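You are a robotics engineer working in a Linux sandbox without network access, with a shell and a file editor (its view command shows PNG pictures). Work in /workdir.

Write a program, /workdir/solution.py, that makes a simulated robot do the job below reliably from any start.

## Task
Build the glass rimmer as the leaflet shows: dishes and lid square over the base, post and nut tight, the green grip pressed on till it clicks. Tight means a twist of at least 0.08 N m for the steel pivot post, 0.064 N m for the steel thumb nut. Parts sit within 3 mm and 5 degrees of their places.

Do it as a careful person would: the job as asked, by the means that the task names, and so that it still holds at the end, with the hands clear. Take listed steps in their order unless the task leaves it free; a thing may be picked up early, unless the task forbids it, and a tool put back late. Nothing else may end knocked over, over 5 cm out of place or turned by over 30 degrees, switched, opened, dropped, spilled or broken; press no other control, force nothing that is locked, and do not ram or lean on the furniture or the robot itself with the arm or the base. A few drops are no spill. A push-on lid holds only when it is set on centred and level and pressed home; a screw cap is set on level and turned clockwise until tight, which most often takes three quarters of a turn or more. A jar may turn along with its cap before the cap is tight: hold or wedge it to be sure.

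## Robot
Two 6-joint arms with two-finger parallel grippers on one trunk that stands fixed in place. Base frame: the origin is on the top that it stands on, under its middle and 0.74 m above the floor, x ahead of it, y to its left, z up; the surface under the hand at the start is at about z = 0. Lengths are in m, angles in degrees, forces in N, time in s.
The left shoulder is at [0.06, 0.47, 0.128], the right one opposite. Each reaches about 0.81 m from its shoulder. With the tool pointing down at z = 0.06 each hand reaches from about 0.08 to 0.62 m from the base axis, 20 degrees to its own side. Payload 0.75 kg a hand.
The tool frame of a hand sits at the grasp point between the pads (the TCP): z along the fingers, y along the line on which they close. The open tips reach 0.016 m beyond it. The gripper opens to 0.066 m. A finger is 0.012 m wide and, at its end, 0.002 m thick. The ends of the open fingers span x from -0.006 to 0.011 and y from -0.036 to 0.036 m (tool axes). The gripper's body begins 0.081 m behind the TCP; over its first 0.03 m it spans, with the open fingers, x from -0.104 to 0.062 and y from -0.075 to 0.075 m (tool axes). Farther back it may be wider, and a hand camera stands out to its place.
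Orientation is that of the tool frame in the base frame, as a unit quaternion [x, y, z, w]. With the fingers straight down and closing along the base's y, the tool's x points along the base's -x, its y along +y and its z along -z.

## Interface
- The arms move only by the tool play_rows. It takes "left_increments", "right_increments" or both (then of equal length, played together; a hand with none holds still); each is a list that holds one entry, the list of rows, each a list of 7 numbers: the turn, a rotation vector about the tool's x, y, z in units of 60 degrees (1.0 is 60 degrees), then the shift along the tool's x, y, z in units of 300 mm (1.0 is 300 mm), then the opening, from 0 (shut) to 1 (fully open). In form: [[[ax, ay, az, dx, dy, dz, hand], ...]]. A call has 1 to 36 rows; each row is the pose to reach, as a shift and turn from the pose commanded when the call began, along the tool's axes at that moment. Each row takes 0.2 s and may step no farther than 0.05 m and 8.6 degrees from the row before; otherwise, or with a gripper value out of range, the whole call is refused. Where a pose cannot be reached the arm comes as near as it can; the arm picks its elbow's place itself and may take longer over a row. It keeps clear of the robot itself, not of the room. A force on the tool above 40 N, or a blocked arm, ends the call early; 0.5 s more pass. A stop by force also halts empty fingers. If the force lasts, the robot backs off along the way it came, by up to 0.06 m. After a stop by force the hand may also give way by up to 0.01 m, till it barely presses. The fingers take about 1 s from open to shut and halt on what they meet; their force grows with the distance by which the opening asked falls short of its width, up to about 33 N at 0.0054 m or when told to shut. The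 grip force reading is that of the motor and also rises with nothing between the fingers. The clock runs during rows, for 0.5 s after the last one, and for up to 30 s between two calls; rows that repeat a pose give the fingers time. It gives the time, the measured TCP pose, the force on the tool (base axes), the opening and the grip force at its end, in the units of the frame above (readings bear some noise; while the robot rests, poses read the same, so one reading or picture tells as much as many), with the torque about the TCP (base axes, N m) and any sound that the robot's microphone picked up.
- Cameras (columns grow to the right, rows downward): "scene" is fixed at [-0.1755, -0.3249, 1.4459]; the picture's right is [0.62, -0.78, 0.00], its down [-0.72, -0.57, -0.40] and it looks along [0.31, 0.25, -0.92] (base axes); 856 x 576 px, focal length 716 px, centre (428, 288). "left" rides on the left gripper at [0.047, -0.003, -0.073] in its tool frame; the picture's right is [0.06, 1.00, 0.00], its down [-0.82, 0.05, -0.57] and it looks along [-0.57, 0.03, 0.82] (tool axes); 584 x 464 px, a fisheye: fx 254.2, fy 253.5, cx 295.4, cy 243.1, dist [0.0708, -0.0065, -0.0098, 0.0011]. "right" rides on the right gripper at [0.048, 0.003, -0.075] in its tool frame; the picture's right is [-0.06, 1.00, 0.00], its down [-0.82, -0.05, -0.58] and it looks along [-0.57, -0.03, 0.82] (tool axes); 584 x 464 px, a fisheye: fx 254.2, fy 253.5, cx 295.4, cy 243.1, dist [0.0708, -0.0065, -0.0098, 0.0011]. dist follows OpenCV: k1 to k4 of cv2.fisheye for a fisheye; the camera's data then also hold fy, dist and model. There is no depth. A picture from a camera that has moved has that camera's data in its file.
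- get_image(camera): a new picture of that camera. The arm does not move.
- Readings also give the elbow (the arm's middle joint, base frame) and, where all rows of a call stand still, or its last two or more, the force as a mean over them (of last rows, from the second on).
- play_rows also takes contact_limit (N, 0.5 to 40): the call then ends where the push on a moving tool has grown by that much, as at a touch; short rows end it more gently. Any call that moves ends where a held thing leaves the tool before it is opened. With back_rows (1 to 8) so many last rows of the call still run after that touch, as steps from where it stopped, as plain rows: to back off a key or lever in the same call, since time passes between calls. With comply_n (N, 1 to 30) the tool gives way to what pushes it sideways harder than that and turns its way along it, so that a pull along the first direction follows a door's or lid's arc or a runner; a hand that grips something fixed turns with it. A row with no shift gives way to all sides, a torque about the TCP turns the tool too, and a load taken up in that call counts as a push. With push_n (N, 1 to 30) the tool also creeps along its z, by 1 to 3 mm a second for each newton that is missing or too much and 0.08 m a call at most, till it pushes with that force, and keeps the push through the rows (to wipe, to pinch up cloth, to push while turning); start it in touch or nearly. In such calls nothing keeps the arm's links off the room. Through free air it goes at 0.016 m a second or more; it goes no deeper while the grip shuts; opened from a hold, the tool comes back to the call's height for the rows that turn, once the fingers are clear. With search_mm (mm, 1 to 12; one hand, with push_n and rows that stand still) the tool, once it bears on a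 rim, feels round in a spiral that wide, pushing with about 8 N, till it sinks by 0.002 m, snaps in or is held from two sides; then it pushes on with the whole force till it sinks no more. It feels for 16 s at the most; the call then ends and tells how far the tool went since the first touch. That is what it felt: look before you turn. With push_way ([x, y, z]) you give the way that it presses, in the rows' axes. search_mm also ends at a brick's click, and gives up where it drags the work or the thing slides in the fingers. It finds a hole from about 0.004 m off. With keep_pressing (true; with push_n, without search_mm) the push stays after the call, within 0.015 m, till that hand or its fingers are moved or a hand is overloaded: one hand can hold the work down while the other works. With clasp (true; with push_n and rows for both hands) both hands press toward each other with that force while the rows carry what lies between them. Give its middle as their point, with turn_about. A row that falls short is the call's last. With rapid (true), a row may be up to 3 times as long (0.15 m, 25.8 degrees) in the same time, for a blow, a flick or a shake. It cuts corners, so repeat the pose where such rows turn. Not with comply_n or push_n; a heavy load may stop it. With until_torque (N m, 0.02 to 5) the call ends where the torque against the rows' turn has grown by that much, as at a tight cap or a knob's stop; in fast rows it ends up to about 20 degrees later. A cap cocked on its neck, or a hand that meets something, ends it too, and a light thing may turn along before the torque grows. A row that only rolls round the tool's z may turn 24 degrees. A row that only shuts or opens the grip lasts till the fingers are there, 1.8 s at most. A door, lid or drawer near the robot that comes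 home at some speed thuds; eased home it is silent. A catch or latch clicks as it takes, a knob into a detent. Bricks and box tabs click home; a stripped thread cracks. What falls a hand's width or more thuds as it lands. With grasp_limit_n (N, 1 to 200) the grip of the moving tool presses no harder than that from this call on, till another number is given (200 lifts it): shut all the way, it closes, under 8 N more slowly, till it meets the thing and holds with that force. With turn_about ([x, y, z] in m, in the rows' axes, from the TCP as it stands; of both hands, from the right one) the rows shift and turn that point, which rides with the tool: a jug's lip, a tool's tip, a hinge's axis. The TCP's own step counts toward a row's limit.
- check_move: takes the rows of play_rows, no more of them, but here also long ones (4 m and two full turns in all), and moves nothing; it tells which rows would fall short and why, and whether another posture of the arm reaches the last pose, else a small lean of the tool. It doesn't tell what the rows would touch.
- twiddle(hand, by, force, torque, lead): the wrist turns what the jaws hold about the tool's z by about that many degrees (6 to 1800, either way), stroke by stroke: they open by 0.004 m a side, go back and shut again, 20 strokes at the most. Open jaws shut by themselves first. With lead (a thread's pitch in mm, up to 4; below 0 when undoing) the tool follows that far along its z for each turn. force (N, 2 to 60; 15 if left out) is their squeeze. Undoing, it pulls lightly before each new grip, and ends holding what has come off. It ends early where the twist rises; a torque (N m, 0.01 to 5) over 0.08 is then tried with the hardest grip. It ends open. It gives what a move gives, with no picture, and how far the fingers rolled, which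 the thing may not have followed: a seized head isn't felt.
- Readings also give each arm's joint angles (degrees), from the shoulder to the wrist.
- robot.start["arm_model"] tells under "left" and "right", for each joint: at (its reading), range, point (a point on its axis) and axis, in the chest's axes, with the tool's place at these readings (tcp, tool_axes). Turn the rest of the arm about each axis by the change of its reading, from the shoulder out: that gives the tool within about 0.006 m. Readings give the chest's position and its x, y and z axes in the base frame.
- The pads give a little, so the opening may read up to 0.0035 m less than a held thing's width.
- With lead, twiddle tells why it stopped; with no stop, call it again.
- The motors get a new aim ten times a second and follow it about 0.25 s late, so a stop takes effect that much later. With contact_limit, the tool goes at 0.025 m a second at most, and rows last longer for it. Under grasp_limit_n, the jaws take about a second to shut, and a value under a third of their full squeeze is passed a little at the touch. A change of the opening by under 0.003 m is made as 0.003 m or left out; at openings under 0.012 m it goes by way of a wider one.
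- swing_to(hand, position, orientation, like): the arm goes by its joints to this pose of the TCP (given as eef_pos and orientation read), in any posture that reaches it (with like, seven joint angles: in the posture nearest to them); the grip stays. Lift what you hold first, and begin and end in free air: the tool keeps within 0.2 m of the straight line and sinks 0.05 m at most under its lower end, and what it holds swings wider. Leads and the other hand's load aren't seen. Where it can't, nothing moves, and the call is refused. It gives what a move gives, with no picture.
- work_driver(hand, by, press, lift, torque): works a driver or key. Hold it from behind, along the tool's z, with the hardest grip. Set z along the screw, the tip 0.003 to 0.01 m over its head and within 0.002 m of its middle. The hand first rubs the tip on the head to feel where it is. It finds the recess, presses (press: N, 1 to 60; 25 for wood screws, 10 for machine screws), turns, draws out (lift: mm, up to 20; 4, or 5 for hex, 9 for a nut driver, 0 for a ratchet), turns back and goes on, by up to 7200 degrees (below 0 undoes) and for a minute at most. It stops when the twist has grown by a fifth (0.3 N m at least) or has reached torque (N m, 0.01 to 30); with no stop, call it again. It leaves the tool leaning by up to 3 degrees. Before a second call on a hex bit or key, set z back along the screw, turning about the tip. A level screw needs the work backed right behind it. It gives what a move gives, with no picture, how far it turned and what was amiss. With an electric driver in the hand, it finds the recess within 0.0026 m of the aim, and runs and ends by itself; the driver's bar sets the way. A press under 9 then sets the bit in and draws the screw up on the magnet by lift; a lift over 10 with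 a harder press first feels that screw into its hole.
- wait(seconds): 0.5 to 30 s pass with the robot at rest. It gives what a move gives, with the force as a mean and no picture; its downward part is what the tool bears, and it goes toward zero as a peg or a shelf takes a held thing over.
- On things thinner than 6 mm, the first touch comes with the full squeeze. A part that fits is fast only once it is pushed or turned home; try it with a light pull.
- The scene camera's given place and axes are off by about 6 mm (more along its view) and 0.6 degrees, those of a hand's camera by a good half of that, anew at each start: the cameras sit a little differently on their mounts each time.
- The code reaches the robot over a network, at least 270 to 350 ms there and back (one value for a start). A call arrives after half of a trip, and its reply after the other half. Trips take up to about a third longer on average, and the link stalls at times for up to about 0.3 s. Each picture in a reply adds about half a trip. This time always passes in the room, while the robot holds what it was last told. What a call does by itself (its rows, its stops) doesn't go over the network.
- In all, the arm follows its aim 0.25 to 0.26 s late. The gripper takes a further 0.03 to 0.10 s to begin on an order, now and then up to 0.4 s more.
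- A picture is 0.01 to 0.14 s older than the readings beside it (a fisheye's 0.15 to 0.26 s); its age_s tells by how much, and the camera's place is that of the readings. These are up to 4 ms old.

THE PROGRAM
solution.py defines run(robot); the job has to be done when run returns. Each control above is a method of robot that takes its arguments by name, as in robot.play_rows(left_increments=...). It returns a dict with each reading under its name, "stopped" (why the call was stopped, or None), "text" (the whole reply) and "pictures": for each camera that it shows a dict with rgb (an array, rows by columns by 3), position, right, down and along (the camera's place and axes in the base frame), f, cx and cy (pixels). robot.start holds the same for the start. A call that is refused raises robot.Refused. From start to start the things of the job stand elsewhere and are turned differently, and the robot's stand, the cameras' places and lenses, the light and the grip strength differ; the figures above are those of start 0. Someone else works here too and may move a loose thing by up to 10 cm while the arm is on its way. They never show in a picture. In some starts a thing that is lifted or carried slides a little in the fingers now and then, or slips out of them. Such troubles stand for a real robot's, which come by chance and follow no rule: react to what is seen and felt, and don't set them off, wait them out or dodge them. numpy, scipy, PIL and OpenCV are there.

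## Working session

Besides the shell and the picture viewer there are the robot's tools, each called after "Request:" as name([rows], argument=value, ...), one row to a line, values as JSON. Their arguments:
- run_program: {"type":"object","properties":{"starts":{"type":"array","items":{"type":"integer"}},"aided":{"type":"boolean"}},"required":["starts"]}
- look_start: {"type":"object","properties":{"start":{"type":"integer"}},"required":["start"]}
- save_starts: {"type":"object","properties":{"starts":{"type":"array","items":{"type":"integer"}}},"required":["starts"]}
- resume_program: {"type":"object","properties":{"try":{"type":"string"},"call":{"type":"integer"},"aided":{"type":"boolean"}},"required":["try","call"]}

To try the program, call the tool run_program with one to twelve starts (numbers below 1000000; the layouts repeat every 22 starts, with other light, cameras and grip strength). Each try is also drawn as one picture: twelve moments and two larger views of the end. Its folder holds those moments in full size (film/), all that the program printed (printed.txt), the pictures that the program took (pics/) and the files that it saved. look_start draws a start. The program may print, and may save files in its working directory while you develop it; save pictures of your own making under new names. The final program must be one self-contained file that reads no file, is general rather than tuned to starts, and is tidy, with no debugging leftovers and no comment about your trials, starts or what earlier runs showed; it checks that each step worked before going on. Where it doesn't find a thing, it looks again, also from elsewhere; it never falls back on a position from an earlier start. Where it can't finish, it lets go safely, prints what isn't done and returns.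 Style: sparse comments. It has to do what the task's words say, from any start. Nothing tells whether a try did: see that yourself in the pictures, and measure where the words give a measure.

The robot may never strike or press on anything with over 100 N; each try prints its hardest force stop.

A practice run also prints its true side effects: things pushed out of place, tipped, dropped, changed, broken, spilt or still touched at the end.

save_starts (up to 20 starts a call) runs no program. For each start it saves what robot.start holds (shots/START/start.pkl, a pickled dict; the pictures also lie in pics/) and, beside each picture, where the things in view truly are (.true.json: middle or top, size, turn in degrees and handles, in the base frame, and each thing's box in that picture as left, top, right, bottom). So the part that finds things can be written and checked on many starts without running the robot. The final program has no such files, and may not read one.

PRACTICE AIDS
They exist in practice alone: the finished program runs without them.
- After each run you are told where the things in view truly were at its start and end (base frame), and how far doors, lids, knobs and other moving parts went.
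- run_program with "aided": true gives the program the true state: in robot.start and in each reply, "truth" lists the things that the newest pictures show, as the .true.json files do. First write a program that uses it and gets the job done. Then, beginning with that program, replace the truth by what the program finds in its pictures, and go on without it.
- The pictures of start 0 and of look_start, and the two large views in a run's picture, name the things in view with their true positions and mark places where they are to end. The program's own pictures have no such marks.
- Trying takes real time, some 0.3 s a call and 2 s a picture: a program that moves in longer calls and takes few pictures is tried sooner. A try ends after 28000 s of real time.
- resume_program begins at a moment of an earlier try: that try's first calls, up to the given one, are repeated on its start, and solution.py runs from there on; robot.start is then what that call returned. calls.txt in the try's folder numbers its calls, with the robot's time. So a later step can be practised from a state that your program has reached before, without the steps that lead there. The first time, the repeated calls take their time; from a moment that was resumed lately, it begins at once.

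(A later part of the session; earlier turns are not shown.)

```bash
cd /workdir && cat src/a_core.py src/b_vision.py src/c_shapes.py
```

```text
"""Builds the glass rimmer with two soft arms, guided by their hand cameras."""
from itertools import product

import numpy as np
import cv2
from scipy import ndimage
from scipy.spatial.distance import cdist
from scipy.spatial.transform import Rotation

EX, EY, EZ = np.eye(3)
DEG = np.pi / 180
AREA = (0.0, 0.62), (-0.62, 0.575)


class Trouble(Exception):
    pass


# ---------------------------------------------------------------- geometry

def rot(vec):
    return cv2.Rodrigues(np.asarray(vec, float))[0]


def rotvec(R):
    return Rotation.from_matrix(R).as_rotvec()


def frame(R=None, p=(0, 0, 0)):
    T = np.eye(4)
    if R is not None:
        T[:3, :3] = R
    T[:3, 3] = p
    return T


def inv(T):
    return frame(T[:3, :3].T, -T[:3, :3].T @ T[:3, 3])


def apply(T, points):
    return np.asarray(points, float) @ T[:3, :3].T + T[:3, 3]


def shifted(T, d):
    return frame(T[:3, :3], T[:3, 3] + d)


def turned(T, vec, about):
    R = rot(vec)
    return frame(R @ T[:3, :3], about + R @ (T[:3, 3] - about))


def norm(v):
    return float(np.linalg.norm(v))


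def unit(v):
    return np.asarray(v, float) / max(norm(v), 1e-12)


def wrap(a):
    return (a + np.pi) % (2 * np.pi) - np.pi


def heading(a):
    return np.array([np.cos(a), np.sin(a), 0.0])


def yaw_of(T):
    return float(np.arctan2(T[1, 0] - T[0, 1], T[0, 0] + T[1, 1]))


def hand_yaw(T):
    return float(np.arctan2(-T[0, 1], T[1, 1]))


def tilt_of(T):
    return float(np.arccos(np.clip(T[2, 2], -1, 1)))


def swing(a, b):
    """The shortest turn that takes direction a to direction b."""
    c = np.cross(a, b)
    return unit(c) * np.arctan2(norm(c), np.dot(a, b))


def upright(p, yaw=0.0):
    return frame(rot(EZ * yaw), p)


def down(p, yaw=0.0, pitch=0.0):
    """Tool pose with the fingers down; the camera looks, and pitch leans them, towards yaw."""
    return frame(rot(EZ * yaw) @ rot(EY * (np.pi - pitch)), p)


def gap(A, B):
    return np.r_[B[:3, 3] - A[:3, 3], rotvec(B[:3, :3] @ A[:3, :3].T)]


def nudged(T, step):
    return frame(rot(step[3:]) @ T[:3, :3], T[:3, 3] + step[:3])


def lever(offset):
    """Takes a small shift and turn at one point to those at another, so far off."""
    L = np.eye(6)
    L[:3, 3:] = np.cross(np.eye(3), offset).T
    return L


def doubts(across, up, tilt, turn):
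    return np.diag([across, across, up, tilt, tilt, turn]) ** 2


class Chain:
    """Kinematics of one arm."""

    JOINTS = [0, 1, 3, 4, 5, 6]

    def __init__(self, start, side):
        model = start["arm_model"][side]
        chest = frame(np.array(start["chest axes"]).T, start["chest position"])
        pick = lambda key: np.array(model[key], float)[self.JOINTS]
        self.zero = pick("at") * DEG
        self.limits = pick("range") * DEG
        self.points = apply(chest, pick("point"))
        self.axes = np.array([unit(chest[:3, :3] @ a) for a in pick("axis")])
        self.tool = chest @ frame(Rotation.from_matrix(np.array(model["tool_axes"]).T).as_matrix(), model["tcp"])
        self.spin = np.sign(self.axes[5] @ self.tool[:3, 2])

    def forward(self, q):
        R, t = np.eye(3), np.zeros(3)
        axes, points = np.empty((6, 3)), np.empty((6, 3))
        for i in range(6):
            axes[i], points[i] = R @ self.axes[i], R @ self.points[i] + t
            R = R @ rot(self.axes[i] * (q[i] - self.zero[i]))
            t = points[i] - R @ self.points[i]
        T = frame(R, t) @ self.tool
        return T, np.vstack([np.cross(axes, T[:3, 3] - points).T, axes.T])

    def inverse(self, T, q):
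        q = np.array(q, float)
        for _ in range(40):
            now, J = self.forward(q)
            e = gap(now, T)
            if np.abs(e).max() < 2e-6:
                return q
            step = np.linalg.solve(J.T @ J + 1e-6 * np.eye(6), J.T @ e)
            q += step * min(1.0, 0.5 / np.abs(step).max())
        return None


# ---------------------------------------------------------------- pictures

class Shot:
    """A fisheye picture. pose is the camera's place; hidden marks pixels that show no scene."""

    def __init__(self, picture):
        self.rgb = np.asarray(picture["rgb"])
        axes = np.array([picture[k] for k in ("right", "down", "along")], float).T
        self.pose = frame(Rotation.from_matrix(axes).as_matrix(), picture["position"])
        self.focal = np.array([picture["f"], picture.get("fy", picture["f"])], float)
        self.centre = np.array([picture["cx"], picture["cy"]], float) - 0.5
        self.dist = np.array(picture["dist"], float) if picture.get("model") == "fisheye" else None
        self.size = np.array(self.rgb.shape[1::-1])
        self.tone = np.sqrt(self.rgb.astype(np.float32) + 6) * 16
        self.hidden = np.zeros(self.rgb.shape[:2], np.uint8)
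        self.layers = {}

    def bend(self, angle):
        a2, k = angle * angle, self.dist
        return angle * (1 + a2 * (k[0] + a2 * (k[1] + a2 * (k[2] + a2 * k[3]))))

    def pixels(self, local):
        if self.dist is None:
            return local[..., :2] / np.maximum(local[..., 2:], 1e-6) * self.focal + self.centre
        r = np.maximum(np.hypot(local[..., 0], local[..., 1]), 1e-9)
        angle = np.minimum(np.arctan2(r, local[..., 2]), 1.5)
        return local[..., :2] * (self.bend(angle) / r)[..., None] * self.focal + self.centre

    def project(self, points):
        return self.pixels(apply(inv(self.pose), points))

    def rays(self, uv):
        m = (np.asarray(uv, float) - self.centre) / self.focal
        r = np.maximum(np.hypot(m[..., 0], m[..., 1]), 1e-9)
        table = np.linspace(0, 1.5, 600)
        angle = np.arctan(r) if self.dist is None else np.interp(r, self.bend(table), table)
        local = np.concatenate([m * (np.sin(angle) / r)[..., None], np.cos(angle)[..., None]], -1)
        return local @ self.pose[:3, :3].T

    def on_level(self, uv, z):
        d, eye = self.rays(uv), self.pose[:3, 3]
        return eye + d * ((z - eye[2]) / np.minimum(d[..., 2], -1e-3))[..., None]

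    def sees(self, uv):
        ij = np.rint(uv).astype(int)
        inside = ((ij >= 2) & (ij < self.size - 2)).all(-1)
        ij = np.clip(ij, 0, self.size - 1)
        return inside & (self.hidden[ij[..., 1], ij[..., 0]] == 0)

    def smooth(self, sigma):
        if sigma not in self.layers:
            self.layers[sigma] = cv2.GaussianBlur(self.tone, (0, 0), sigma)
        return self.layers[sigma]


def sample(image, uv):
    uv = np.asarray(uv, np.float32)
    flat = uv.reshape(-1, 2)
    padded = np.zeros(((len(flat) // 1024 + 1) * 1024, 2), np.float32)
    padded[:len(flat)] = flat
    out = cv2.remap(image, padded.reshape(-1, 1024, 2), None, cv2.INTER_LINEAR, borderMode=cv2.BORDER_REPLICATE)
    return out.reshape(len(padded), -1)[:len(flat)].reshape(uv.shape[:-1] + image.shape[2:])


class Shape:
    """Edges of a part, and the tubes that can hide them, in its own frame."""

    def __init__(self):
        self.edges = np.zeros((0, 7))
        self.rods = []
        self.fillet = None
        self.tubes = []
        self.lug = None

    def add(self, points, tangents, weight):
        rows = np.c_[points, np.broadcast_to(tangents, points.shape), np.full(len(points), weight)]
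        self.edges = np.vstack([self.edges, rows])
        return self

    def circle(self, x, radius, z, n, weight=1.0, arc=(-180, 180), y=0.0):
        a = (arc[0] + (np.arange(n) + 0.5) / n * (arc[1] - arc[0])) * DEG
        c, s = np.cos(a), np.sin(a)
        return self.add(np.c_[x + radius * c, y + radius * s, np.full(n, z)], np.c_[-s, c, 0 * a], weight)

    def line(self, a, b, n, weight=1.0):
        a, b = np.array(a, float), np.array(b, float)
        return self.add(a + (np.arange(n)[:, None] + 0.5) / n * (b - a), unit(b - a), weight)

    def tube(self, x, inner, outer, low, high, n=0, weight=1.0):
        self.tubes.append((x, inner, outer, low, high))
        if n:
            self.rods.append((x, outer, low, high, n, weight))
        return self

    def join(self, other, T):
        """Takes in another shape that stands upright on this one's x axis."""
        x, _, z = T[:3, 3]
        self.add(apply(T, other.edges[:, :3]), other.edges[:, 3:6] @ T[:3, :3].T, other.edges[:, 6])
        self.rods += [(at + x, radius, low + z, high + z, *rest) for at, radius, low, high, *rest in other.rods]
        self.tubes += [(at + x, inner, outer, low + z, high + z) for at, inner, outer, low, high in other.tubes]

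    def balls(self):
        """Spheres (x, y, z, radius) that stand in for the shape when keeping clear of it."""
        rows = []
        for x, _, outer, low, high in self.tubes:
            if outer > 0.03:
                rows += [(*(heading(a) * (outer - 0.011) + EZ * (low + high) / 2), 0.011) for a in np.arange(18) * 20 * DEG]
            else:
                n = int((high - low) / (2 * outer)) + 1
                rows += [(x, 0, low + (k + 0.5) / n * (high - low), outer) for k in range(n)]
        return np.array(rows)

    def hides(self, points, eye, margin=-0.0004):
        d = eye - points
        dz = np.where(np.abs(d[:, 2]) < 1e-9, 1e-9, d[:, 2])
        flat = np.maximum((d[:, :2] ** 2).sum(1), 1e-12)
        out = np.zeros(len(points), bool)
        for x, inner, outer, low, high in self.tubes:
            ta, tb = (low - margin - points[:, 2]) / dz, (high + margin - points[:, 2]) / dz
            t0, t1 = np.maximum(np.minimum(ta, tb), 0), np.minimum(np.maximum(ta, tb), 1)
            p = points[:, :2] - (x, 0)
            radius = lambda t: np.hypot(*(p + d[:, :2] * t[:, None]).T)
            nearest = radius(np.minimum(np.maximum(-(p * d[:, :2]).sum(1) / flat, t0), t1))
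            farthest = np.maximum(radius(t0), radius(t1))
            out |= (t1 > t0) & (nearest < outer + margin) & (farthest > inner - margin if inner else True)
        return out

    def outline(self, eye):
        rows = [self.edges]
        for x, radius, low, high, n, weight in self.rods:
            dx, dy = eye[0] - x, eye[1]
            half = np.arccos(min(1.0, radius / max(np.hypot(dx, dy), 1e-9)))
            for a in np.arctan2(dy, dx) + np.array([half, -half]):
                block = np.tile([x + radius * np.cos(a), radius * np.sin(a), 0, 0, 0, 1, weight * (half > 0.5)], (n, 1))
                block[:, 2] = low + (np.arange(n) + 0.5) / n * (high - low)
                rows.append(block)
        if self.fillet:
            middle, radius = self.fillet
            block = middle.edges.copy()
            out, view = block[:, :3] * (1, 1, 0) / norm(block[0, :2]), eye - block[:, :3]
            rise = np.maximum(np.arctan(-(view * out).sum(1) / view[:, 2]), 0)[:, None]
            block[:, :3] += radius * (np.cos(rise) * out + np.sin(rise) * EZ)
            block[rise[:, 0] == 0, 6] *= 0.3
            rows.append(block)
        return np.vstack(rows)


def visible_edges(shot, shape, T, blockers=()):
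    """Rows of the shape's edges that the camera can see, with their pixels and normals there."""
    eye = shot.pose[:3, 3]
    local_eye = apply(inv(T), eye)
    rows = shape.outline(local_eye)
    world = apply(T, rows[:, :3])
    uv = shot.project(world)
    along = shot.project(world + rows[:, 3:6] @ T[:3, :3].T * 1e-4) - uv
    normal = along[:, ::-1] * (1, -1) / np.maximum(np.linalg.norm(along, axis=1), 1e-12)[:, None]
    keep = (rows[:, 6] > 0) & shot.sees(uv) & ~shape.hides(rows[:, :3], local_eye)
    for other, pose in blockers:
        keep &= ~other.hides(apply(inv(pose), world), apply(inv(pose), eye), 0.001)
    return keep, rows, uv, normal


def edge_peaks(shot, uv, normal, reach):
    """Along each normal, in half pixels: where edges lie, and how far each one is trusted."""
    steps = np.arange(-reach - 1, reach + 1.01, 0.5)
    across = uv[:, None] + steps[None, :, None] * normal[:, None]
    side = (normal[:, ::-1] * (1, -1))[:, None]
    image = shot.smooth(0.6)
    colour = (sample(image, across) + sample(image, across + side) + sample(image, across - side)) / 3
    strength = np.linalg.norm(colour[:, 2:] - colour[:, :-2], axis=2) * shot.sees(across)[:, 1:-1]
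    a, b, c = strength[:, :-2], strength[:, 1:-1], strength[:, 2:]
    peak = (b > a) & (b >= c) & (a > 0) & (c > 0)
    place = steps[2:-2] + 0.25 * (a - c) / np.minimum(a - 2 * b + c, -1e-6) * peak
    return place, peak * (0.6 * b ** 2 / (b ** 2 + 25) + 0.4 * b / (b + 20))


class Fit:
    """A fitted pose, the share of edges that agree with it, and how strongly they pin it."""

    def __init__(self, pose, score=0.0, seen=0.0, information=None, pull=None):
        self.pose, self.score, self.seen, self.information, self.pull = pose, score, seen, information, pull
        self.worth, self.sure = -1.0, False


def refine(shot, shape, T, doubt, prior, blockers=(), scatter=0.0, blurs=(1.2, 0.8)):
    """Moves the pose till the shape's edges lie on the picture's, from many starts so many pixels apart."""
    keep, rows, uv, normal = visible_edges(shot, shape, T, blockers)
    if keep.sum() < 16:
        return Fit(T)
    weight, uv, normal, world = rows[keep, 6], uv[keep], normal[keep], apply(T, rows[keep, :3])
    slope = ((shot.project(world[:, None] + np.eye(3) * 1e-5) - uv[:, None]) * normal[:, None]).sum(2) / 1e-5
    J = np.c_[slope, np.cross(world - T[:3, 3], slope)]
    outer = (J[:, :, None] * J[:, None]).reshape(-1, 36)
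    stiffness, home, reach = np.linalg.inv(doubt), gap(T, prior), 5 + int(4 * scatter)
    place, trust = edge_peaks(shot, uv, normal, reach)
    x = np.zeros((150 if scatter else 1, 6))
    if scatter:
        spread = np.linalg.cholesky(np.linalg.inv(stiffness / 2 + J.T @ J / len(J) / scatter ** 2))
        x[1:] = np.random.default_rng(0).normal(size=x[1:].shape) @ spread.T
    each = np.arange(len(J))
    for blur in blurs:
        merit = trust[:, None] * np.exp(-0.5 * ((place[:, None] - np.arange(-reach, reach + 0.1, 0.5)[:, None]) / blur) ** 2)
        nearest = merit.argmax(2)
        for _ in range(4):
            now = x @ J.T
            k = nearest[each, np.clip(np.rint(2 * (now + reach)).astype(int), 0, 4 * reach)]
            miss = place[each, k] - now
            w = weight * trust[each, k] * np.exp(-0.5 * (miss / blur) ** 2)
            information, pull = (w @ outer).reshape(-1, 6, 6), (w * miss) @ J
            step = np.linalg.solve(information + stiffness, (pull + (home - x) @ stiffness)[..., None])[..., 0]
            x += step
    worth = w.sum(1) / weight.sum() - 0.002 * (((home - x) @ stiffness) * (home - x)).sum(1)
    i = worth.argmax()
    unmasked = (~shape.hides(rows[:, :3], apply(inv(T), shot.pose[:3, 3])) & (rows[:, 6] > 0)).sum()
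    fit = Fit(nudged(T, x[i]), w[i].sum() / weight.sum(), min(1.0, len(J) / unmasked), information[i], pull[i] - information[i] @ step[i])
    fit.worth = worth[i]
    return fit


def sweep(shot, shape, T, moves, sigma, blockers=()):
    """Edge support for each move (shift and turn) of the pose."""
    keep, rows, uv, normal = visible_edges(shot, shape, T, blockers)
    turning = moves[:, 3:].any()
    rows = rows if turning else rows[keep]
    if len(rows) < 8:
        return np.zeros(len(moves))
    turns = (Rotation.from_rotvec(moves[:, 3:]).as_matrix() @ T[:3, :3]).transpose(0, 2, 1)
    world = T[:3, 3] + moves[:, None, :3] + rows[:, :3] @ turns
    at, n = shot.project(world), normal[keep]
    if turning:
        n = (shot.project(world + rows[:, 3:6] @ turns * 1e-4) - at)[..., ::-1] * (1, -1)
        n /= np.maximum(np.linalg.norm(n, axis=2, keepdims=True), 1e-12)
    return edge_support(shot, at, n, sigma) @ rows[:, 6] / rows[:, 6].sum()


def edge_support(shot, uv, normal, sigma):
    image = shot.smooth(sigma)
    step = lambda d: np.linalg.norm(sample(image, uv + d * sigma) - sample(image, uv - d * sigma), axis=-1)
    strength = np.maximum(step(normal) - 1.5 * step(normal[..., ::-1] * (1, -1)), 0)
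    return strength / (strength + 15) * shot.sees(uv)


def closure(shot, shape, T, blockers=()):
    """Edge support in the outline's weakest direction. A strip between two straight edges has none."""
    keep, rows, uv, normal = visible_edges(shot, shape, T, blockers)
    angle = np.arctan2(normal[keep, 1], normal[keep, 0])
    weight = np.cos(angle - np.arange(8)[:, None] * np.pi / 8) ** 16 * rows[keep, 6]
    return float((weight @ edge_support(shot, uv[keep], normal[keep], 1) / (weight.sum(1) + 1e-9)).min())


def lug_support(shot, shape, T):
    """Edge support on the lug or ring that stands out from a round part. A hidden one has none."""
    keep, rows, uv, normal = visible_edges(shot, shape, T)
    lug = (rows[:, 0] > 0.068) & ~shape.hides(rows[:, :3], apply(inv(T), shot.pose[:3, 3]))
    return float(edge_support(shot, uv[keep & lug], normal[keep & lug], 1).sum() / max((keep & lug).sum(), 0.6 * lug.sum(), 1))


def lattice(*ranges):
    axes = [np.linspace(-r, r, 2 * int(round(r / s)) + 1) for r, s in ranges]
    return np.stack(np.meshgrid(*axes, indexing="ij"), -1).reshape(-1, len(ranges))


# ---------------------------------------------------------------- the gripper and the parts

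FULL = 0.066
TIP = np.array([0.003, 0, 0.016])
BLADE = [(-0.002, 0, 0.016), (0.008, 0, 0.016), (0.008, 0.002, 0.016), (-0.027, 0.007, -0.053),
         (0.0185, 0.0052, -0.039), (0.0185, 0.026, -0.039)]
KNUCKLE = [(x, y, z) for y in (0.006, 0.027) for x, z in ((0.0215, -0.041), (0.026, -0.046), (0.026, -0.056), (0.0185, -0.039))]
CARRIAGE = [(x, y, z) for x in (-0.024, 0.021) for y in (0.007, 0.027) for z in (-0.051, -0.08)]


def finger_shape(width):
    s = Shape()
    for side in (1, -1):
        at = lambda x, y, z: (x, side * (y + width / 2), z)
        s.line(at(-0.00254, 0.0002, 0.014), at(-0.02403, 0.00621, -0.045), 24)
        s.line(at(0.00846, 0.00267, 0.014), at(0.01244, 0.01156, -0.006), 16)
        s.line(at(-0.001, 0, 0.016), at(0.007, 0, 0.016), 8)
    return s


def gripper_mask(shot, tool, width):
    mask = np.zeros(shot.rgb.shape[:2], np.uint8)
    pieces = [(np.array(p) + (0, width / 2, 0)) * (1, side, 1) for p in (BLADE, KNUCKLE, CARRIAGE) for side in (1, -1)]
    t = np.linspace(0, 1, 9)[:, None, None, None]
    for p in pieces:
        uv = shot.project(apply(tool, (p[:, None] * t + p[None] * (1 - t)).reshape(-1, 3)))
        cv2.fillConvexPoly(mask, cv2.convexHull(np.rint(uv).astype(np.int32)), 1)
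    v, u = np.indices(mask.shape)
    mask[(np.hypot(u - shot.centre[0], v - shot.centre[1]) > 290) | (v > shot.centre[1] + 175)] = 1
    return cv2.dilate(mask, cv2.getStructuringElement(cv2.MORPH_ELLIPSE, (7, 7)))


RIM, ARM_LENGTH, EYE = 0.06, 0.082, 0.0145
PIVOT = np.array([ARM_LENGTH, 0, 0])


def ring_shape(x, radius, height, arc=180, rods=0):
    """A ring that fits the post. Its bore is chamfered."""
    s = Shape().tube(x, 0.0076, radius, 0.001, height - 0.001, rods).tube(x, 0.0086, radius, 0, height)
    for z, inward in ((0, 0.001), (height, -0.001)):
        s.circle(x, radius, z + 0.2 * inward, 28, 1.3, (-arc, arc))
        s.circle(x, 0.0076, z + inward, 14, 0.6).circle(x, 0.0086, z, 14, 0.6)
    return s


def eye_shape(height):
    s = ring_shape(ARM_LENGTH, EYE, height, 138).tube(0.065, 0, 0.0088, 0, height)
    for z in (0, height):
        for y in (-0.009, 0.009):
            s.line((RIM, y, z), (0.07, y, z), 4)
    return s


def dish_shape():
    s = eye_shape(0.01).tube(0, 0.057, RIM, 0, 0.022, 4).tube(0, 0, RIM, 0, 0.003)
    return s.circle(0, RIM, 0.022, 90).circle(0, 0.0572, 0.022, 50, 0.6).circle(0, 0.0596, 0, 70, 1, (12, 348))


def lid_shape():
    s = eye_shape(0.007).tube(0, 0, RIM, 0, 0.004).tube(0, 0, 0.0108, 0.004, 0.016, 3, 0.5)
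    s.tube(0, 0, 0.0048, 0.016, 0.025, 3, 0.5).circle(0, 0.0042, 0.026, 8, 0.5)
    s.circle(0, 0.0108, 0.016, 16, 0.5).circle(0, 0.0108, 0.004, 16, 0.5)
    return s.circle(0, RIM, 0.004, 90, 1, (12, 348)).circle(0, RIM, 0.0003, 70, 1, (12, 348))


def base_shape():
    s = Shape().circle(0, RIM, 0.026, 90).circle(0, 0.0573, 0.026, 40, 0.5).circle(0, 0.0595, 0, 70, 1, (24, 336))
    s.circle(0, 0.0569, 0.0074, 40, 0.4)
    half, end, corner = 0.019, 0.1, 0.015
    for z in (0, 0.006):
        for side in (-1, 1):
            s.line((RIM, side * half, z), (end - corner, side * half, z), 8)
            s.circle(end - corner, corner, z, 7, 1, (0, 90 * side), side * (half - corner))
        s.line((end, corner - half, z), (end, half - corner, z), 3)
    s.tube(0.081, 0, 0.0185, 0, 0.006).tube(0.068, 0, 0.0185, 0, 0.006)
    s.tube(ARM_LENGTH, 0, 0.004, 0.006, 0.0168, 4).circle(ARM_LENGTH, 0.0035, 0.0173, 10)
    return s.tube(0, 0.0573, RIM, 0, 0.026, 4).tube(0, 0, RIM, 0, 0.006)


def post_shape():
    s = Shape().tube(0, 0, 0.012, 0, 0.019, 4, 0.5).circle(0, 0.0119, 0, 20, 0.5).circle(0, 0.012, 0.019, 30)
    s.tube(0, 0, 0.007, 0.02, 0.0917, 14, 0.6).circle(0, 0.007, 0.02, 12).circle(0, 0.007, 0.0917, 20)
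    s.tube(0, 0, 0.004, 0.093, 0.1056, 4).circle(0, 0.004, 0.1056, 12, 0.6)
    return s.circle(0, 0.0063, 0.093, 14, 0.6).circle(0, 0.003, 0.107, 10, 0.6)


def sponge_shape():
    s = Shape().tube(0, 0.026, 0.052, 0, 0.017, 3).circle(0, 0.052, 0.017, 70).circle(0, 0.0518, 0, 70)
    return s.circle(0, 0.026, 0.017, 35).circle(0, 0.026, 0, 35, 0.5)


def nut_shape():
    s = Shape().tube(0, 0.0043, 0.0147, 0.0035, 0.017, 3, 0.6).tube(0, 0.0043, 0.011, 0, 0.0035)
    s.circle(0, 0.0147, 0.017, 36).circle(0, 0.0147, 0.0035, 36, 0.6).circle(0, 0.011, 0, 20, 0.5)
    return s.circle(0, 0.0043, 0.017, 18).circle(0, 0.0043, 0, 18)


def grip_shape():
    s = Shape().tube(0, 0, 0.014, 0.0034, 0.016, 4).tube(0, 0, 0.011, 0, 0.0195)
    s.fillet = Shape().circle(0, 0.01, 0.016, 40), 0.004
    s.circle(0, 0.014, 0.0034, 36, 0.8).circle(0, 0.0125, 0.02, 12, 0)
    return s.circle(0, 0.011, 0, 24).circle(0, 0.0048, 0, 14)


# Ranges of log(red / green), log(green / blue) and brightness against the surroundings.
COLOURS = {"black": ((-0.2, 0.2), (-0.4, 0.2), (0, 1.15)), "white": ((-0.15, 0.15), (-0.2, 0.2), (0.8, 9)),
           "pink": ((0.25, 0.72), (-0.45, 0.08), (0.4, 9)), "red": ((0.68, 3), (-0.4, 0.5), (0.1, 9)),
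           "yellow": ((-0.1, 0.25), (0.27, 3), (0.4, 9)), "green": ((-3, -0.1), (0.25, 3), (0.1, 9)),
           "brass": ((0.08, 0.7), (0.2, 3), (0.1, 9)), "steel": ((-0.2, 0.2), (-0.35, 0.22), (0.2, 9))}


class Part:
    """A part's measures and what is known of its place. Its frame lies at the middle of its underside."""

    def __init__(self, name, shape, radius, height, core, seat):
        self.name, self.shape, self.radius, self.height, self.seat = name, shape, radius, height, seat
        self.colour, self.kind = name.split()
        self.core = Shape().circle(0, *core, 24).edges[:, :3]
        self.eyed, self.small, self.soft = self.kind in ("base", "dish", "lid"), radius < 0.03, self.kind == "sponge"
        self.balls = shape.balls()
        self.middle = EZ * (0.018 if self.kind == "post" else height / 2 if self.small else height)
        self.pose = self.hold = None
        self.lost, self.fitted, self.done, self.seen = True, False, False, False
        if self.eyed:
            shape.lug = Shape()
            shape.lug.edges = shape.edges[(shape.edges[:, 0] > RIM + 0.002) & (shape.edges[:, 2] > 0.001)]


def rimmer_parts():
    """The parts in the leaflet's order, each with the height at which it sits in the end."""
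    dish = lambda colour, seat: Part(f"{colour} dish", dish_shape(), RIM, 0.022, (0.04, 0.002), seat)
    spacer = lambda seat: Part("brass spacer", ring_shape(0, 0.013, 0.012, rods=3), 0.013, 0.012, (0.0103, 0.007), seat)
    return [Part("black base", base_shape(), RIM, 0.026, (0.04, 0.004), 0),
            Part("steel post", post_shape(), 0.012, 0.107, (0.0095, 0.019), 0.0075),
            Part("yellow sponge", sponge_shape(), 0.052, 0.017, (0.039, 0.01), 0.006),
            dish("white", 0.026), spacer(0.036), dish("pink", 0.048), spacer(0.058), dish("red", 0.07), spacer(0.08),
            Part("black lid", lid_shape(), RIM, 0.004, (0.04, 0.002), 0.092),
            Part("steel nut", nut_shape(), 0.0147, 0.017, (0.009, 0.015), 0.101),
            Part("green grip", grip_shape(), 0.0137, 0.02, (0.008, 0.01), 0.108)]
```

```bash
cd /workdir && cat src/d_arm.py src/e_map.py
```

```text
# ---------------------------------------------------------------- the arms

class Arm:
    """One soft arm. Poses are true ones: the readings, corrected by what the camera has shown."""

    STIFFNESS = np.array([45, 260, 230, 10, 37, 10])

    def __init__(self, robot, side):
        self.robot, self.side = robot, side
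        self.chain = Chain(robot.start, side)
        self.errors = np.zeros(16)
        self.sign = 1 if side == "left" else -1
        self.mount = self.held = None
        self.clicked = False
        self.read(robot.start)
        self.command, self.grip = self.q.copy(), min(1.0, self.width / FULL)
        self.sag = np.array([-0.1, -0.6, -0.1, 0.5, 0, -0.2]) * DEG
        self.play = np.array([0.35, 0.7, 0.35, 0.15, 0.25, 0.25]) * DEG
        self.unsure = np.ones(6, bool)

    def read(self, reply):
        get = lambda key: reply[f"{self.side}_{key}"]
        self.reading = frame(Rotation.from_quat(get("orientation")).as_matrix(), get("eef_pos"))
        rough = np.array(get("joint angles"))[Chain.JOINTS] * DEG
        fine = self.chain.inverse(self.reading, rough)
        self.q = rough if fine is None or np.abs(fine - rough).max() > DEG else fine
        self.width, self.force, self.reply = get("grip_width"), np.array(get("force")), reply

    def influence(self, q):
        """How offsets, bending under gravity and passing errors change each joint's angle."""
        T, J = self.chain.forward(q)
        moment = lambda back: -(J[2] + np.cross(J[3:].T, -back * T[:3, 2])[:, 2])
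        hand, wrist = moment(0.1), moment(0.2)
        load = np.r_[0, (hand[1:3] + wrist[1:3]) / 2, hand[3:5], 0]
        return np.c_[np.eye(6), np.diag(load)[:, 1:5], np.eye(6)]

    def true_joints(self, q):
        return q + self.influence(q) @ self.errors

    def tool(self, q=None):
        return self.chain.forward(self.true_joints(self.q if q is None else q))[0]

    def solve(self, T, guess=None, margin=3 * DEG):
        """Joint readings that put the tool at T, or None."""
        if guess is None:
            out = T[:3, 3] - 0.2 * T[:3, 2] - self.chain.points[0]
            guess = np.array([np.arctan2(out[1], out[0]) * self.chain.axes[0][2], 0.2, 1.5, 0, 1.5, 0])
            guess[5] = rotvec(self.chain.forward(guess)[0][:3, :3].T @ T[:3, :3])[2] * self.chain.spin
            guess = self.chain.inverse(T, guess)
            if guess is None:
                return None
            guess = wrap(guess)
        true = self.chain.inverse(T, guess)
        if true is None:
            return None
        q = true - self.influence(true - self.influence(true) @ self.errors) @ self.errors
        inside = (q > self.chain.limits[:, 0] + margin).all() and (q < self.chain.limits[:, 1] - margin).all()
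        return q if inside and q[4] > 9 * DEG + margin and abs(q[3]) < 80 * DEG else None

    def may_go(self, T):
        """Close to the arm's own foot, asks the robot whether it would go there."""
        inward = (self.chain.points[0] - T[:3, 3]) * (1, 1, 0)
        if norm(inward) > 0.25:
            return True
        goal = shifted(self.chain.forward(self.solve(T) + self.sag)[0], 0.006 * unit(inward))
        rows = [self.row(inv(self.chain.forward(self.command)[0]) @ goal)]
        return "no clear posture" not in self.robot.check_move(**{f"{self.side}_increments": [rows]})["text"]

    def row(self, move):
        return [float(v) for v in (*rotvec(move[:3, :3]) / DEG / 60, *move[:3, 3] / 0.3, self.grip)]

    def play_rows(self, rows, **options):
        self.read(self.robot.play_rows(**{f"{self.side}_increments": [rows]}, **options))
        heard = [line for line in self.reply["text"].split("\n") if line.startswith("heard")]
        self.clicked |= any("snap" in line or "click" in line for line in heard)
        if self.reply["stopped"]:
            self.lose_command()
            raise Trouble(f"the {self.side} arm stopped: {self.reply['stopped']}")

    def send(self, commands, **options):
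        """Plays joint commands as rows of the tool."""
        poses, last = [], self.command
        for c in commands:
            step = gap(self.chain.forward(last)[0], self.chain.forward(c)[0])
            n = int(max(norm(step[:3]) / 0.045, norm(step[3:]) / (8.2 * DEG))) + 1
            poses += [last + (c - last) * (k + 1) / n for k in range(n)]
            last = c
        for i in range(0, len(poses), 36):
            origin = inv(self.chain.forward(self.command)[0])
            self.play_rows([self.row(origin @ self.chain.forward(c)[0]) for c in poses[i:i + 36]], **options)
            self.command = poses[i:i + 36][-1]

    def rolled(self):
        return self.command[5] * self.chain.spin

    def roll(self, angle):
        """Turns the last joint alone, clockwise as seen from above. Returns the torque against it."""
        turns = np.linspace(0, angle, int(abs(angle) / (23 * DEG)) + 2)[1:] / DEG / 60
        self.play_rows([[0, 0, float(a), 0, 0, 0, self.grip] for a in turns])
        self.command = self.command + np.eye(6)[5] * angle * self.chain.spin
        return self.reply[f"{self.side}_wrist_torque"][2]

    def lose_command(self):
        self.command = self.q.copy()
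        self.unsure[:] = True

    def follow(self, path):
        """Leads each joint along the path by as much as its friction makes it trail."""
        lead, last, commands = self.command - self.q, self.q, []
        way, run = np.zeros(6), np.zeros(6)
        while len(commands) < len(path) or np.abs(wanted - lead).max() > 1e-4:
            q = path[min(len(commands), len(path) - 1)]
            moving = np.abs(q - last) > 0.002 * DEG
            run = np.where(moving & (np.sign(q - last) != way), 0, run) + np.abs(q - last)
            way = np.where(moving, np.sign(q - last), way)
            wanted = np.where(way != 0, self.sag + way * self.play, lead)
            lead = lead + np.clip(wanted - lead, -0.35 * DEG, 0.35 * DEG)
            commands.append(q + lead)
            last = q
        before = self.q
        self.send(commands)
        return way * ((np.abs(self.q - before) > 0.15 * DEG) & (run > 0.15 * DEG))

    def learn(self, way):
        surprise = np.clip(self.command - self.q - self.sag - way * self.play, -2 * DEG, 2 * DEG) * np.abs(way)
        self.sag += surprise * np.where(self.unsure, 0.9, 0.4)
        self.play = np.clip(self.play + 0.15 * way * surprise * ~self.unsure, 0.05 * DEG, 1.1 * DEG)
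        self.unsure &= way == 0

    def line(self, goal, speed, point=(0, 0, 0), begin=None):
        """Joint readings that take a point which rides with the tool to the goal, in an arc round the shoulder."""
        begin = self.q if begin is None else begin
        step = gap(self.tool(begin), goal)
        end = self.solve(goal, begin, 0) if norm(step[:3]) < 0.12 and norm(step[3:]) < 15 * DEG else None
        end = self.solve(goal) if end is None else end
        if end is None:
            raise Trouble(f"the {self.side} arm can't reach {np.round(goal[:3, 3], 2)}")
        a, b = (apply(T, point) - self.chain.points[0] for T in (self.tool(begin), goal))
        n = int(1.5 * max(norm(b - a) / (0.2 * speed), np.abs(end - begin).max() / (7.5 * DEG))) + 3
        a, b = (np.array([np.arctan2(p[1], p[0]), norm(p[:2]), p[2]]) for p in (a, b))
        path = []
        for t in (1 - np.cos(np.linspace(0, np.pi, n + 1)[1:-1])) / 2:
            guess, (angle, radius, z) = begin + t * (end - begin), a + t * (b - a)
            R = self.tool(guess)[:3, :3]
            q = self.solve(frame(R, self.chain.points[0] + heading(angle) * radius + EZ * z - R @ point), guess)
            path.append(guess if q is None else q)
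        return path + [end]

    def move(self, goal, speed=0.2, point=(0, 0, 0)):
        for _ in range(3):
            way = self.follow(self.line(goal, speed, point))
            miss = gap(self.tool(), goal)
            if norm(miss[:3]) < 0.02 and norm(miss[3:]) < 6 * DEG:
                return self.learn(way)
            self.command = self.q + self.sag + way * self.play
            self.unsure[:] = True
        raise Trouble(f"the {self.side} arm doesn't get to {np.round(goal[:3, 3], 2)}")

    def rise(self, height, speed=0.06):
        self.move(shifted(self.tool(), EZ * height), speed)

    def push(self, goal, speed=0.02):
        """Goes towards the goal, expecting that something may be in the way."""
        self.follow(self.line(goal, speed))

    def creep(self, shift):
        """Goes on a little the way it was going."""
        step = np.linalg.solve(self.chain.forward(self.q)[1], np.r_[shift, 0, 0, 0])
        self.send([self.command + step / 2, self.command + step])

    def press(self):
        """Bears straight down, harder and harder till something clicks, leading each joint by what its load needs."""
        rest = self.command
        for force in (7, 13, 18, 22, 25, 28, 31):
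            if self.clicked or norm(self.force) > 35:
                break
            lead = force * self.chain.forward(self.q)[1][2] / self.STIFFNESS
            self.send(np.linspace(self.command, rest - lead, 4)[1:])
        self.send(np.linspace(self.command, rest, 5)[1:])

    def settle(self, goal, across=0.0007, height=0.0015, lean=0.8 * DEG, point=(0, 0, 0)):
        """Closes the last millimetres, moving as few joints as will do, since each one sticks and slips."""
        scale = np.array([across, across, height, lean, lean, lean])
        jitter = np.array([0.05, 0.15, 0.2, 0.2, 0.15, 0.2]) * DEG
        creep = np.zeros(6)
        for _ in range(8):
            T, J = self.chain.forward(self.true_joints(self.q))
            L = lever(T[:3, :3] @ point) / scale[:, None]
            miss, J = L @ gap(T, goal), L @ J
            if max(norm(miss[:2]), abs(miss[2]), norm(miss[3:5]), abs(miss[5])) < 1:
                return True
            plans = []
            for code in range(1, 64):
                use = np.array([code >> j & 1 for j in range(6)], bool)
                step = np.zeros(6)
                step[use] = np.linalg.lstsq(J[:, use], miss, rcond=None)[0]
                plans.append((norm(miss - J @ step) ** 2 + norm(J[:, use] * jitter[use]) ** 2, code, step))
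            step = min(plans)[2]
            way, before = np.sign(step), self.q
            lead = self.sag + way * (self.play - 0.05 * DEG)
            held = self.command - self.q
            lead = np.where((creep == way) & (way * (held - lead) > -np.abs(step)), held - 0.5 * step + way * 0.05 * DEG, lead)
            target = np.where(way != 0, self.q + step + lead, self.command)
            n = int(np.clip(np.abs(target - self.command).max() / (0.3 * DEG), 2, 8))
            begin = self.command
            self.send([begin + (target - begin) * np.sin(np.pi / 2 * (k + 1) / n) for k in range(n)])
            moved = way * (self.q - before) > 0.1 * DEG
            creep = way * ~moved
            self.learn(way * moved)
        return False

    def open(self, width):
        if abs(width - self.grip * FULL) > 0.001:
            self.grip = float(np.clip(width / FULL, 0, 1))
            self.send([self.command] * int(2 + 5 * abs(width - self.width) / FULL))

    def shut(self, force=200):
        self.grip = 0.0
        self.send([self.command] * 4, grasp_limit_n=force)

    def picture(self):
        return self.robot.get_image(camera=self.side)["pictures"][self.side]


# ---------------------------------------------------------------- where things are

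class Map:
    """A Kalman filter over the errors of both arms and the poses of the parts."""

    PASSING = np.array([0.1, 0.1, 0.15, 0.25, 0.25, 0.25]) * DEG

    def __init__(self, arms, parts):
        self.arms, self.parts = arms, parts
        for i, arm in enumerate(arms):
            arm.slot = np.arange(19) + 19 * i
        for i, part in enumerate(parts):
            part.slot = np.arange(6) + 19 * len(arms) + 6 * i
        doubt = np.r_[np.array([1.3, 1.2, 1, 2.5, 2, 2.8]) * DEG, [0.03] * 4, self.PASSING, [0.3 * DEG] * 3]
        self.P = np.diag(np.r_[np.tile(doubt, len(arms)), np.ones(6 * len(parts))] ** 2)
        self.last = {a.side: a.q for a in arms}

    def fit_mount(self, arm, picture):
        """Finds how the camera sits on the hand from the outline of the open fingers."""
        shot, shape = Shot(picture), finger_shape(arm.width)
        shot.pose = inv(arm.reading) @ shot.pose
        moves = np.pad(lattice((0.012, 0.0015), (0.009, 0.0015), (0.015, 0.0015)), ((0, 0), (0, 3)))
        rough = frame(None, moves[sweep(shot, shape, np.eye(4), moves, 2).argmax(), :3])
        fit = search(shot, shape, rough, np.diag([0.003] * 3 + [0.004] * 3) ** 2)
        arm.mount = inv(fit.pose) @ shot.pose
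        return fit.score > 0.75

    def shoot(self, arm):
        shot = Shot(arm.picture())
        kept = 0.98 * np.exp(-norm(arm.q - self.last[arm.side]) / (120 * DEG))
        self.last[arm.side], i = arm.q, arm.slot[10:16]
        arm.errors[10:] *= kept
        self.P[i] *= kept
        self.P[:, i] *= kept
        self.P[i, i] += (1 - kept ** 2) * self.PASSING ** 2
        shot.arm, shot.pose = arm, arm.tool() @ arm.mount
        shot.hidden = gripper_mask(shot, arm.tool(), arm.width)
        if arm.held:
            arm.held.pose = arm.tool() @ arm.held.hold
        return shot

    def put(self, part, pose, doubt, fitted=False):
        """Starts a part's estimate afresh. A fitted part rides with the base, and its doubt is relative to that."""
        self.carry(part, pose)
        part.lost, part.fitted = False, fitted
        self.P[part.slot], self.P[:, part.slot] = 0, 0
        self.loosen(part, doubt)

    def carry(self, part, pose):
        for other in self.parts:
            if other.fitted and part is self.parts[0]:
                other.pose = pose @ inv(part.pose) @ other.pose
        part.pose = pose

    def loosen(self, part, doubt):
        self.P[np.ix_(part.slot, part.slot)] += doubt

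    def link(self, arm, part):
        """How each unknown moves the part as the arm's camera sees it."""
        point, base = part.pose[:3, 3], self.parts[0]
        T, J = arm.chain.forward(arm.true_joints(arm.q))
        mount = np.vstack([np.cross(T[:3, :3].T, T[:3, 3] - apply(T, TIP)).T, T[:3, :3]])
        H = np.zeros((6, len(self.P)))
        H[:, arm.slot] = -lever(point - T[:3, 3]) @ np.c_[J @ arm.influence(arm.q), mount]
        H[:, part.slot] = np.eye(6)
        if part.fitted:
            H[:, base.slot] = lever(point - base.pose[:3, 3])
        return H

    def doubt(self, arm, part):
        H = self.link(arm, part)
        return 1.5 * H @ self.P @ H.T + doubts(0.001, 0.001, DEG, DEG)

    def own_doubt(self, part):
        return 1.5 * self.P[np.ix_(part.slot, part.slot)] * part.fitted + doubts(0.0005, 0.0005, 0.3 * DEG, 0.3 * DEG)

    def absorb(self, shot, part, fit):
        """Takes in a fit of the part. Edges are never quite true, least of all for a small thing's distance."""
        H = self.link(shot.arm, part)
        ray = fit.pose[:3, 3] - shot.pose[:3, 3]
        size = max(part.radius, 0.3 * part.height)
        floor = np.diag([0.0002] * 3 + [0.0035 * norm(ray) / size] * 3) ** 2
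        floor[:3, :3] += np.outer(ray, ray) * (0.4 * norm(ray) / (size * shot.focal[0])) ** 2
        soften = np.linalg.inv(np.eye(6) + fit.information @ floor)
        information = soften @ fit.information
        evidence = soften @ (fit.information @ gap(part.pose, fit.pose) + fit.pull)
        gain = self.P @ H.T @ np.linalg.inv(np.eye(6) + information @ H @ self.P @ H.T)
        self.P = self.P - gain @ information @ H @ self.P
        self.P = (self.P + self.P.T) / 2
        self.shift(gain @ evidence)
        shot.pose = shot.arm.tool() @ shot.arm.mount
        if shot.arm.held:
            shot.arm.held.pose = shot.arm.tool() @ shot.arm.held.hold

    def shift(self, step):
        for arm in self.arms:
            d = step[arm.slot]
            arm.errors += d[:16]
            arm.mount = turned(arm.mount, d[16:], TIP)
        for part in self.parts:
            if part.pose is not None:
                self.carry(part, nudged(part.pose, step[part.slot]))
```

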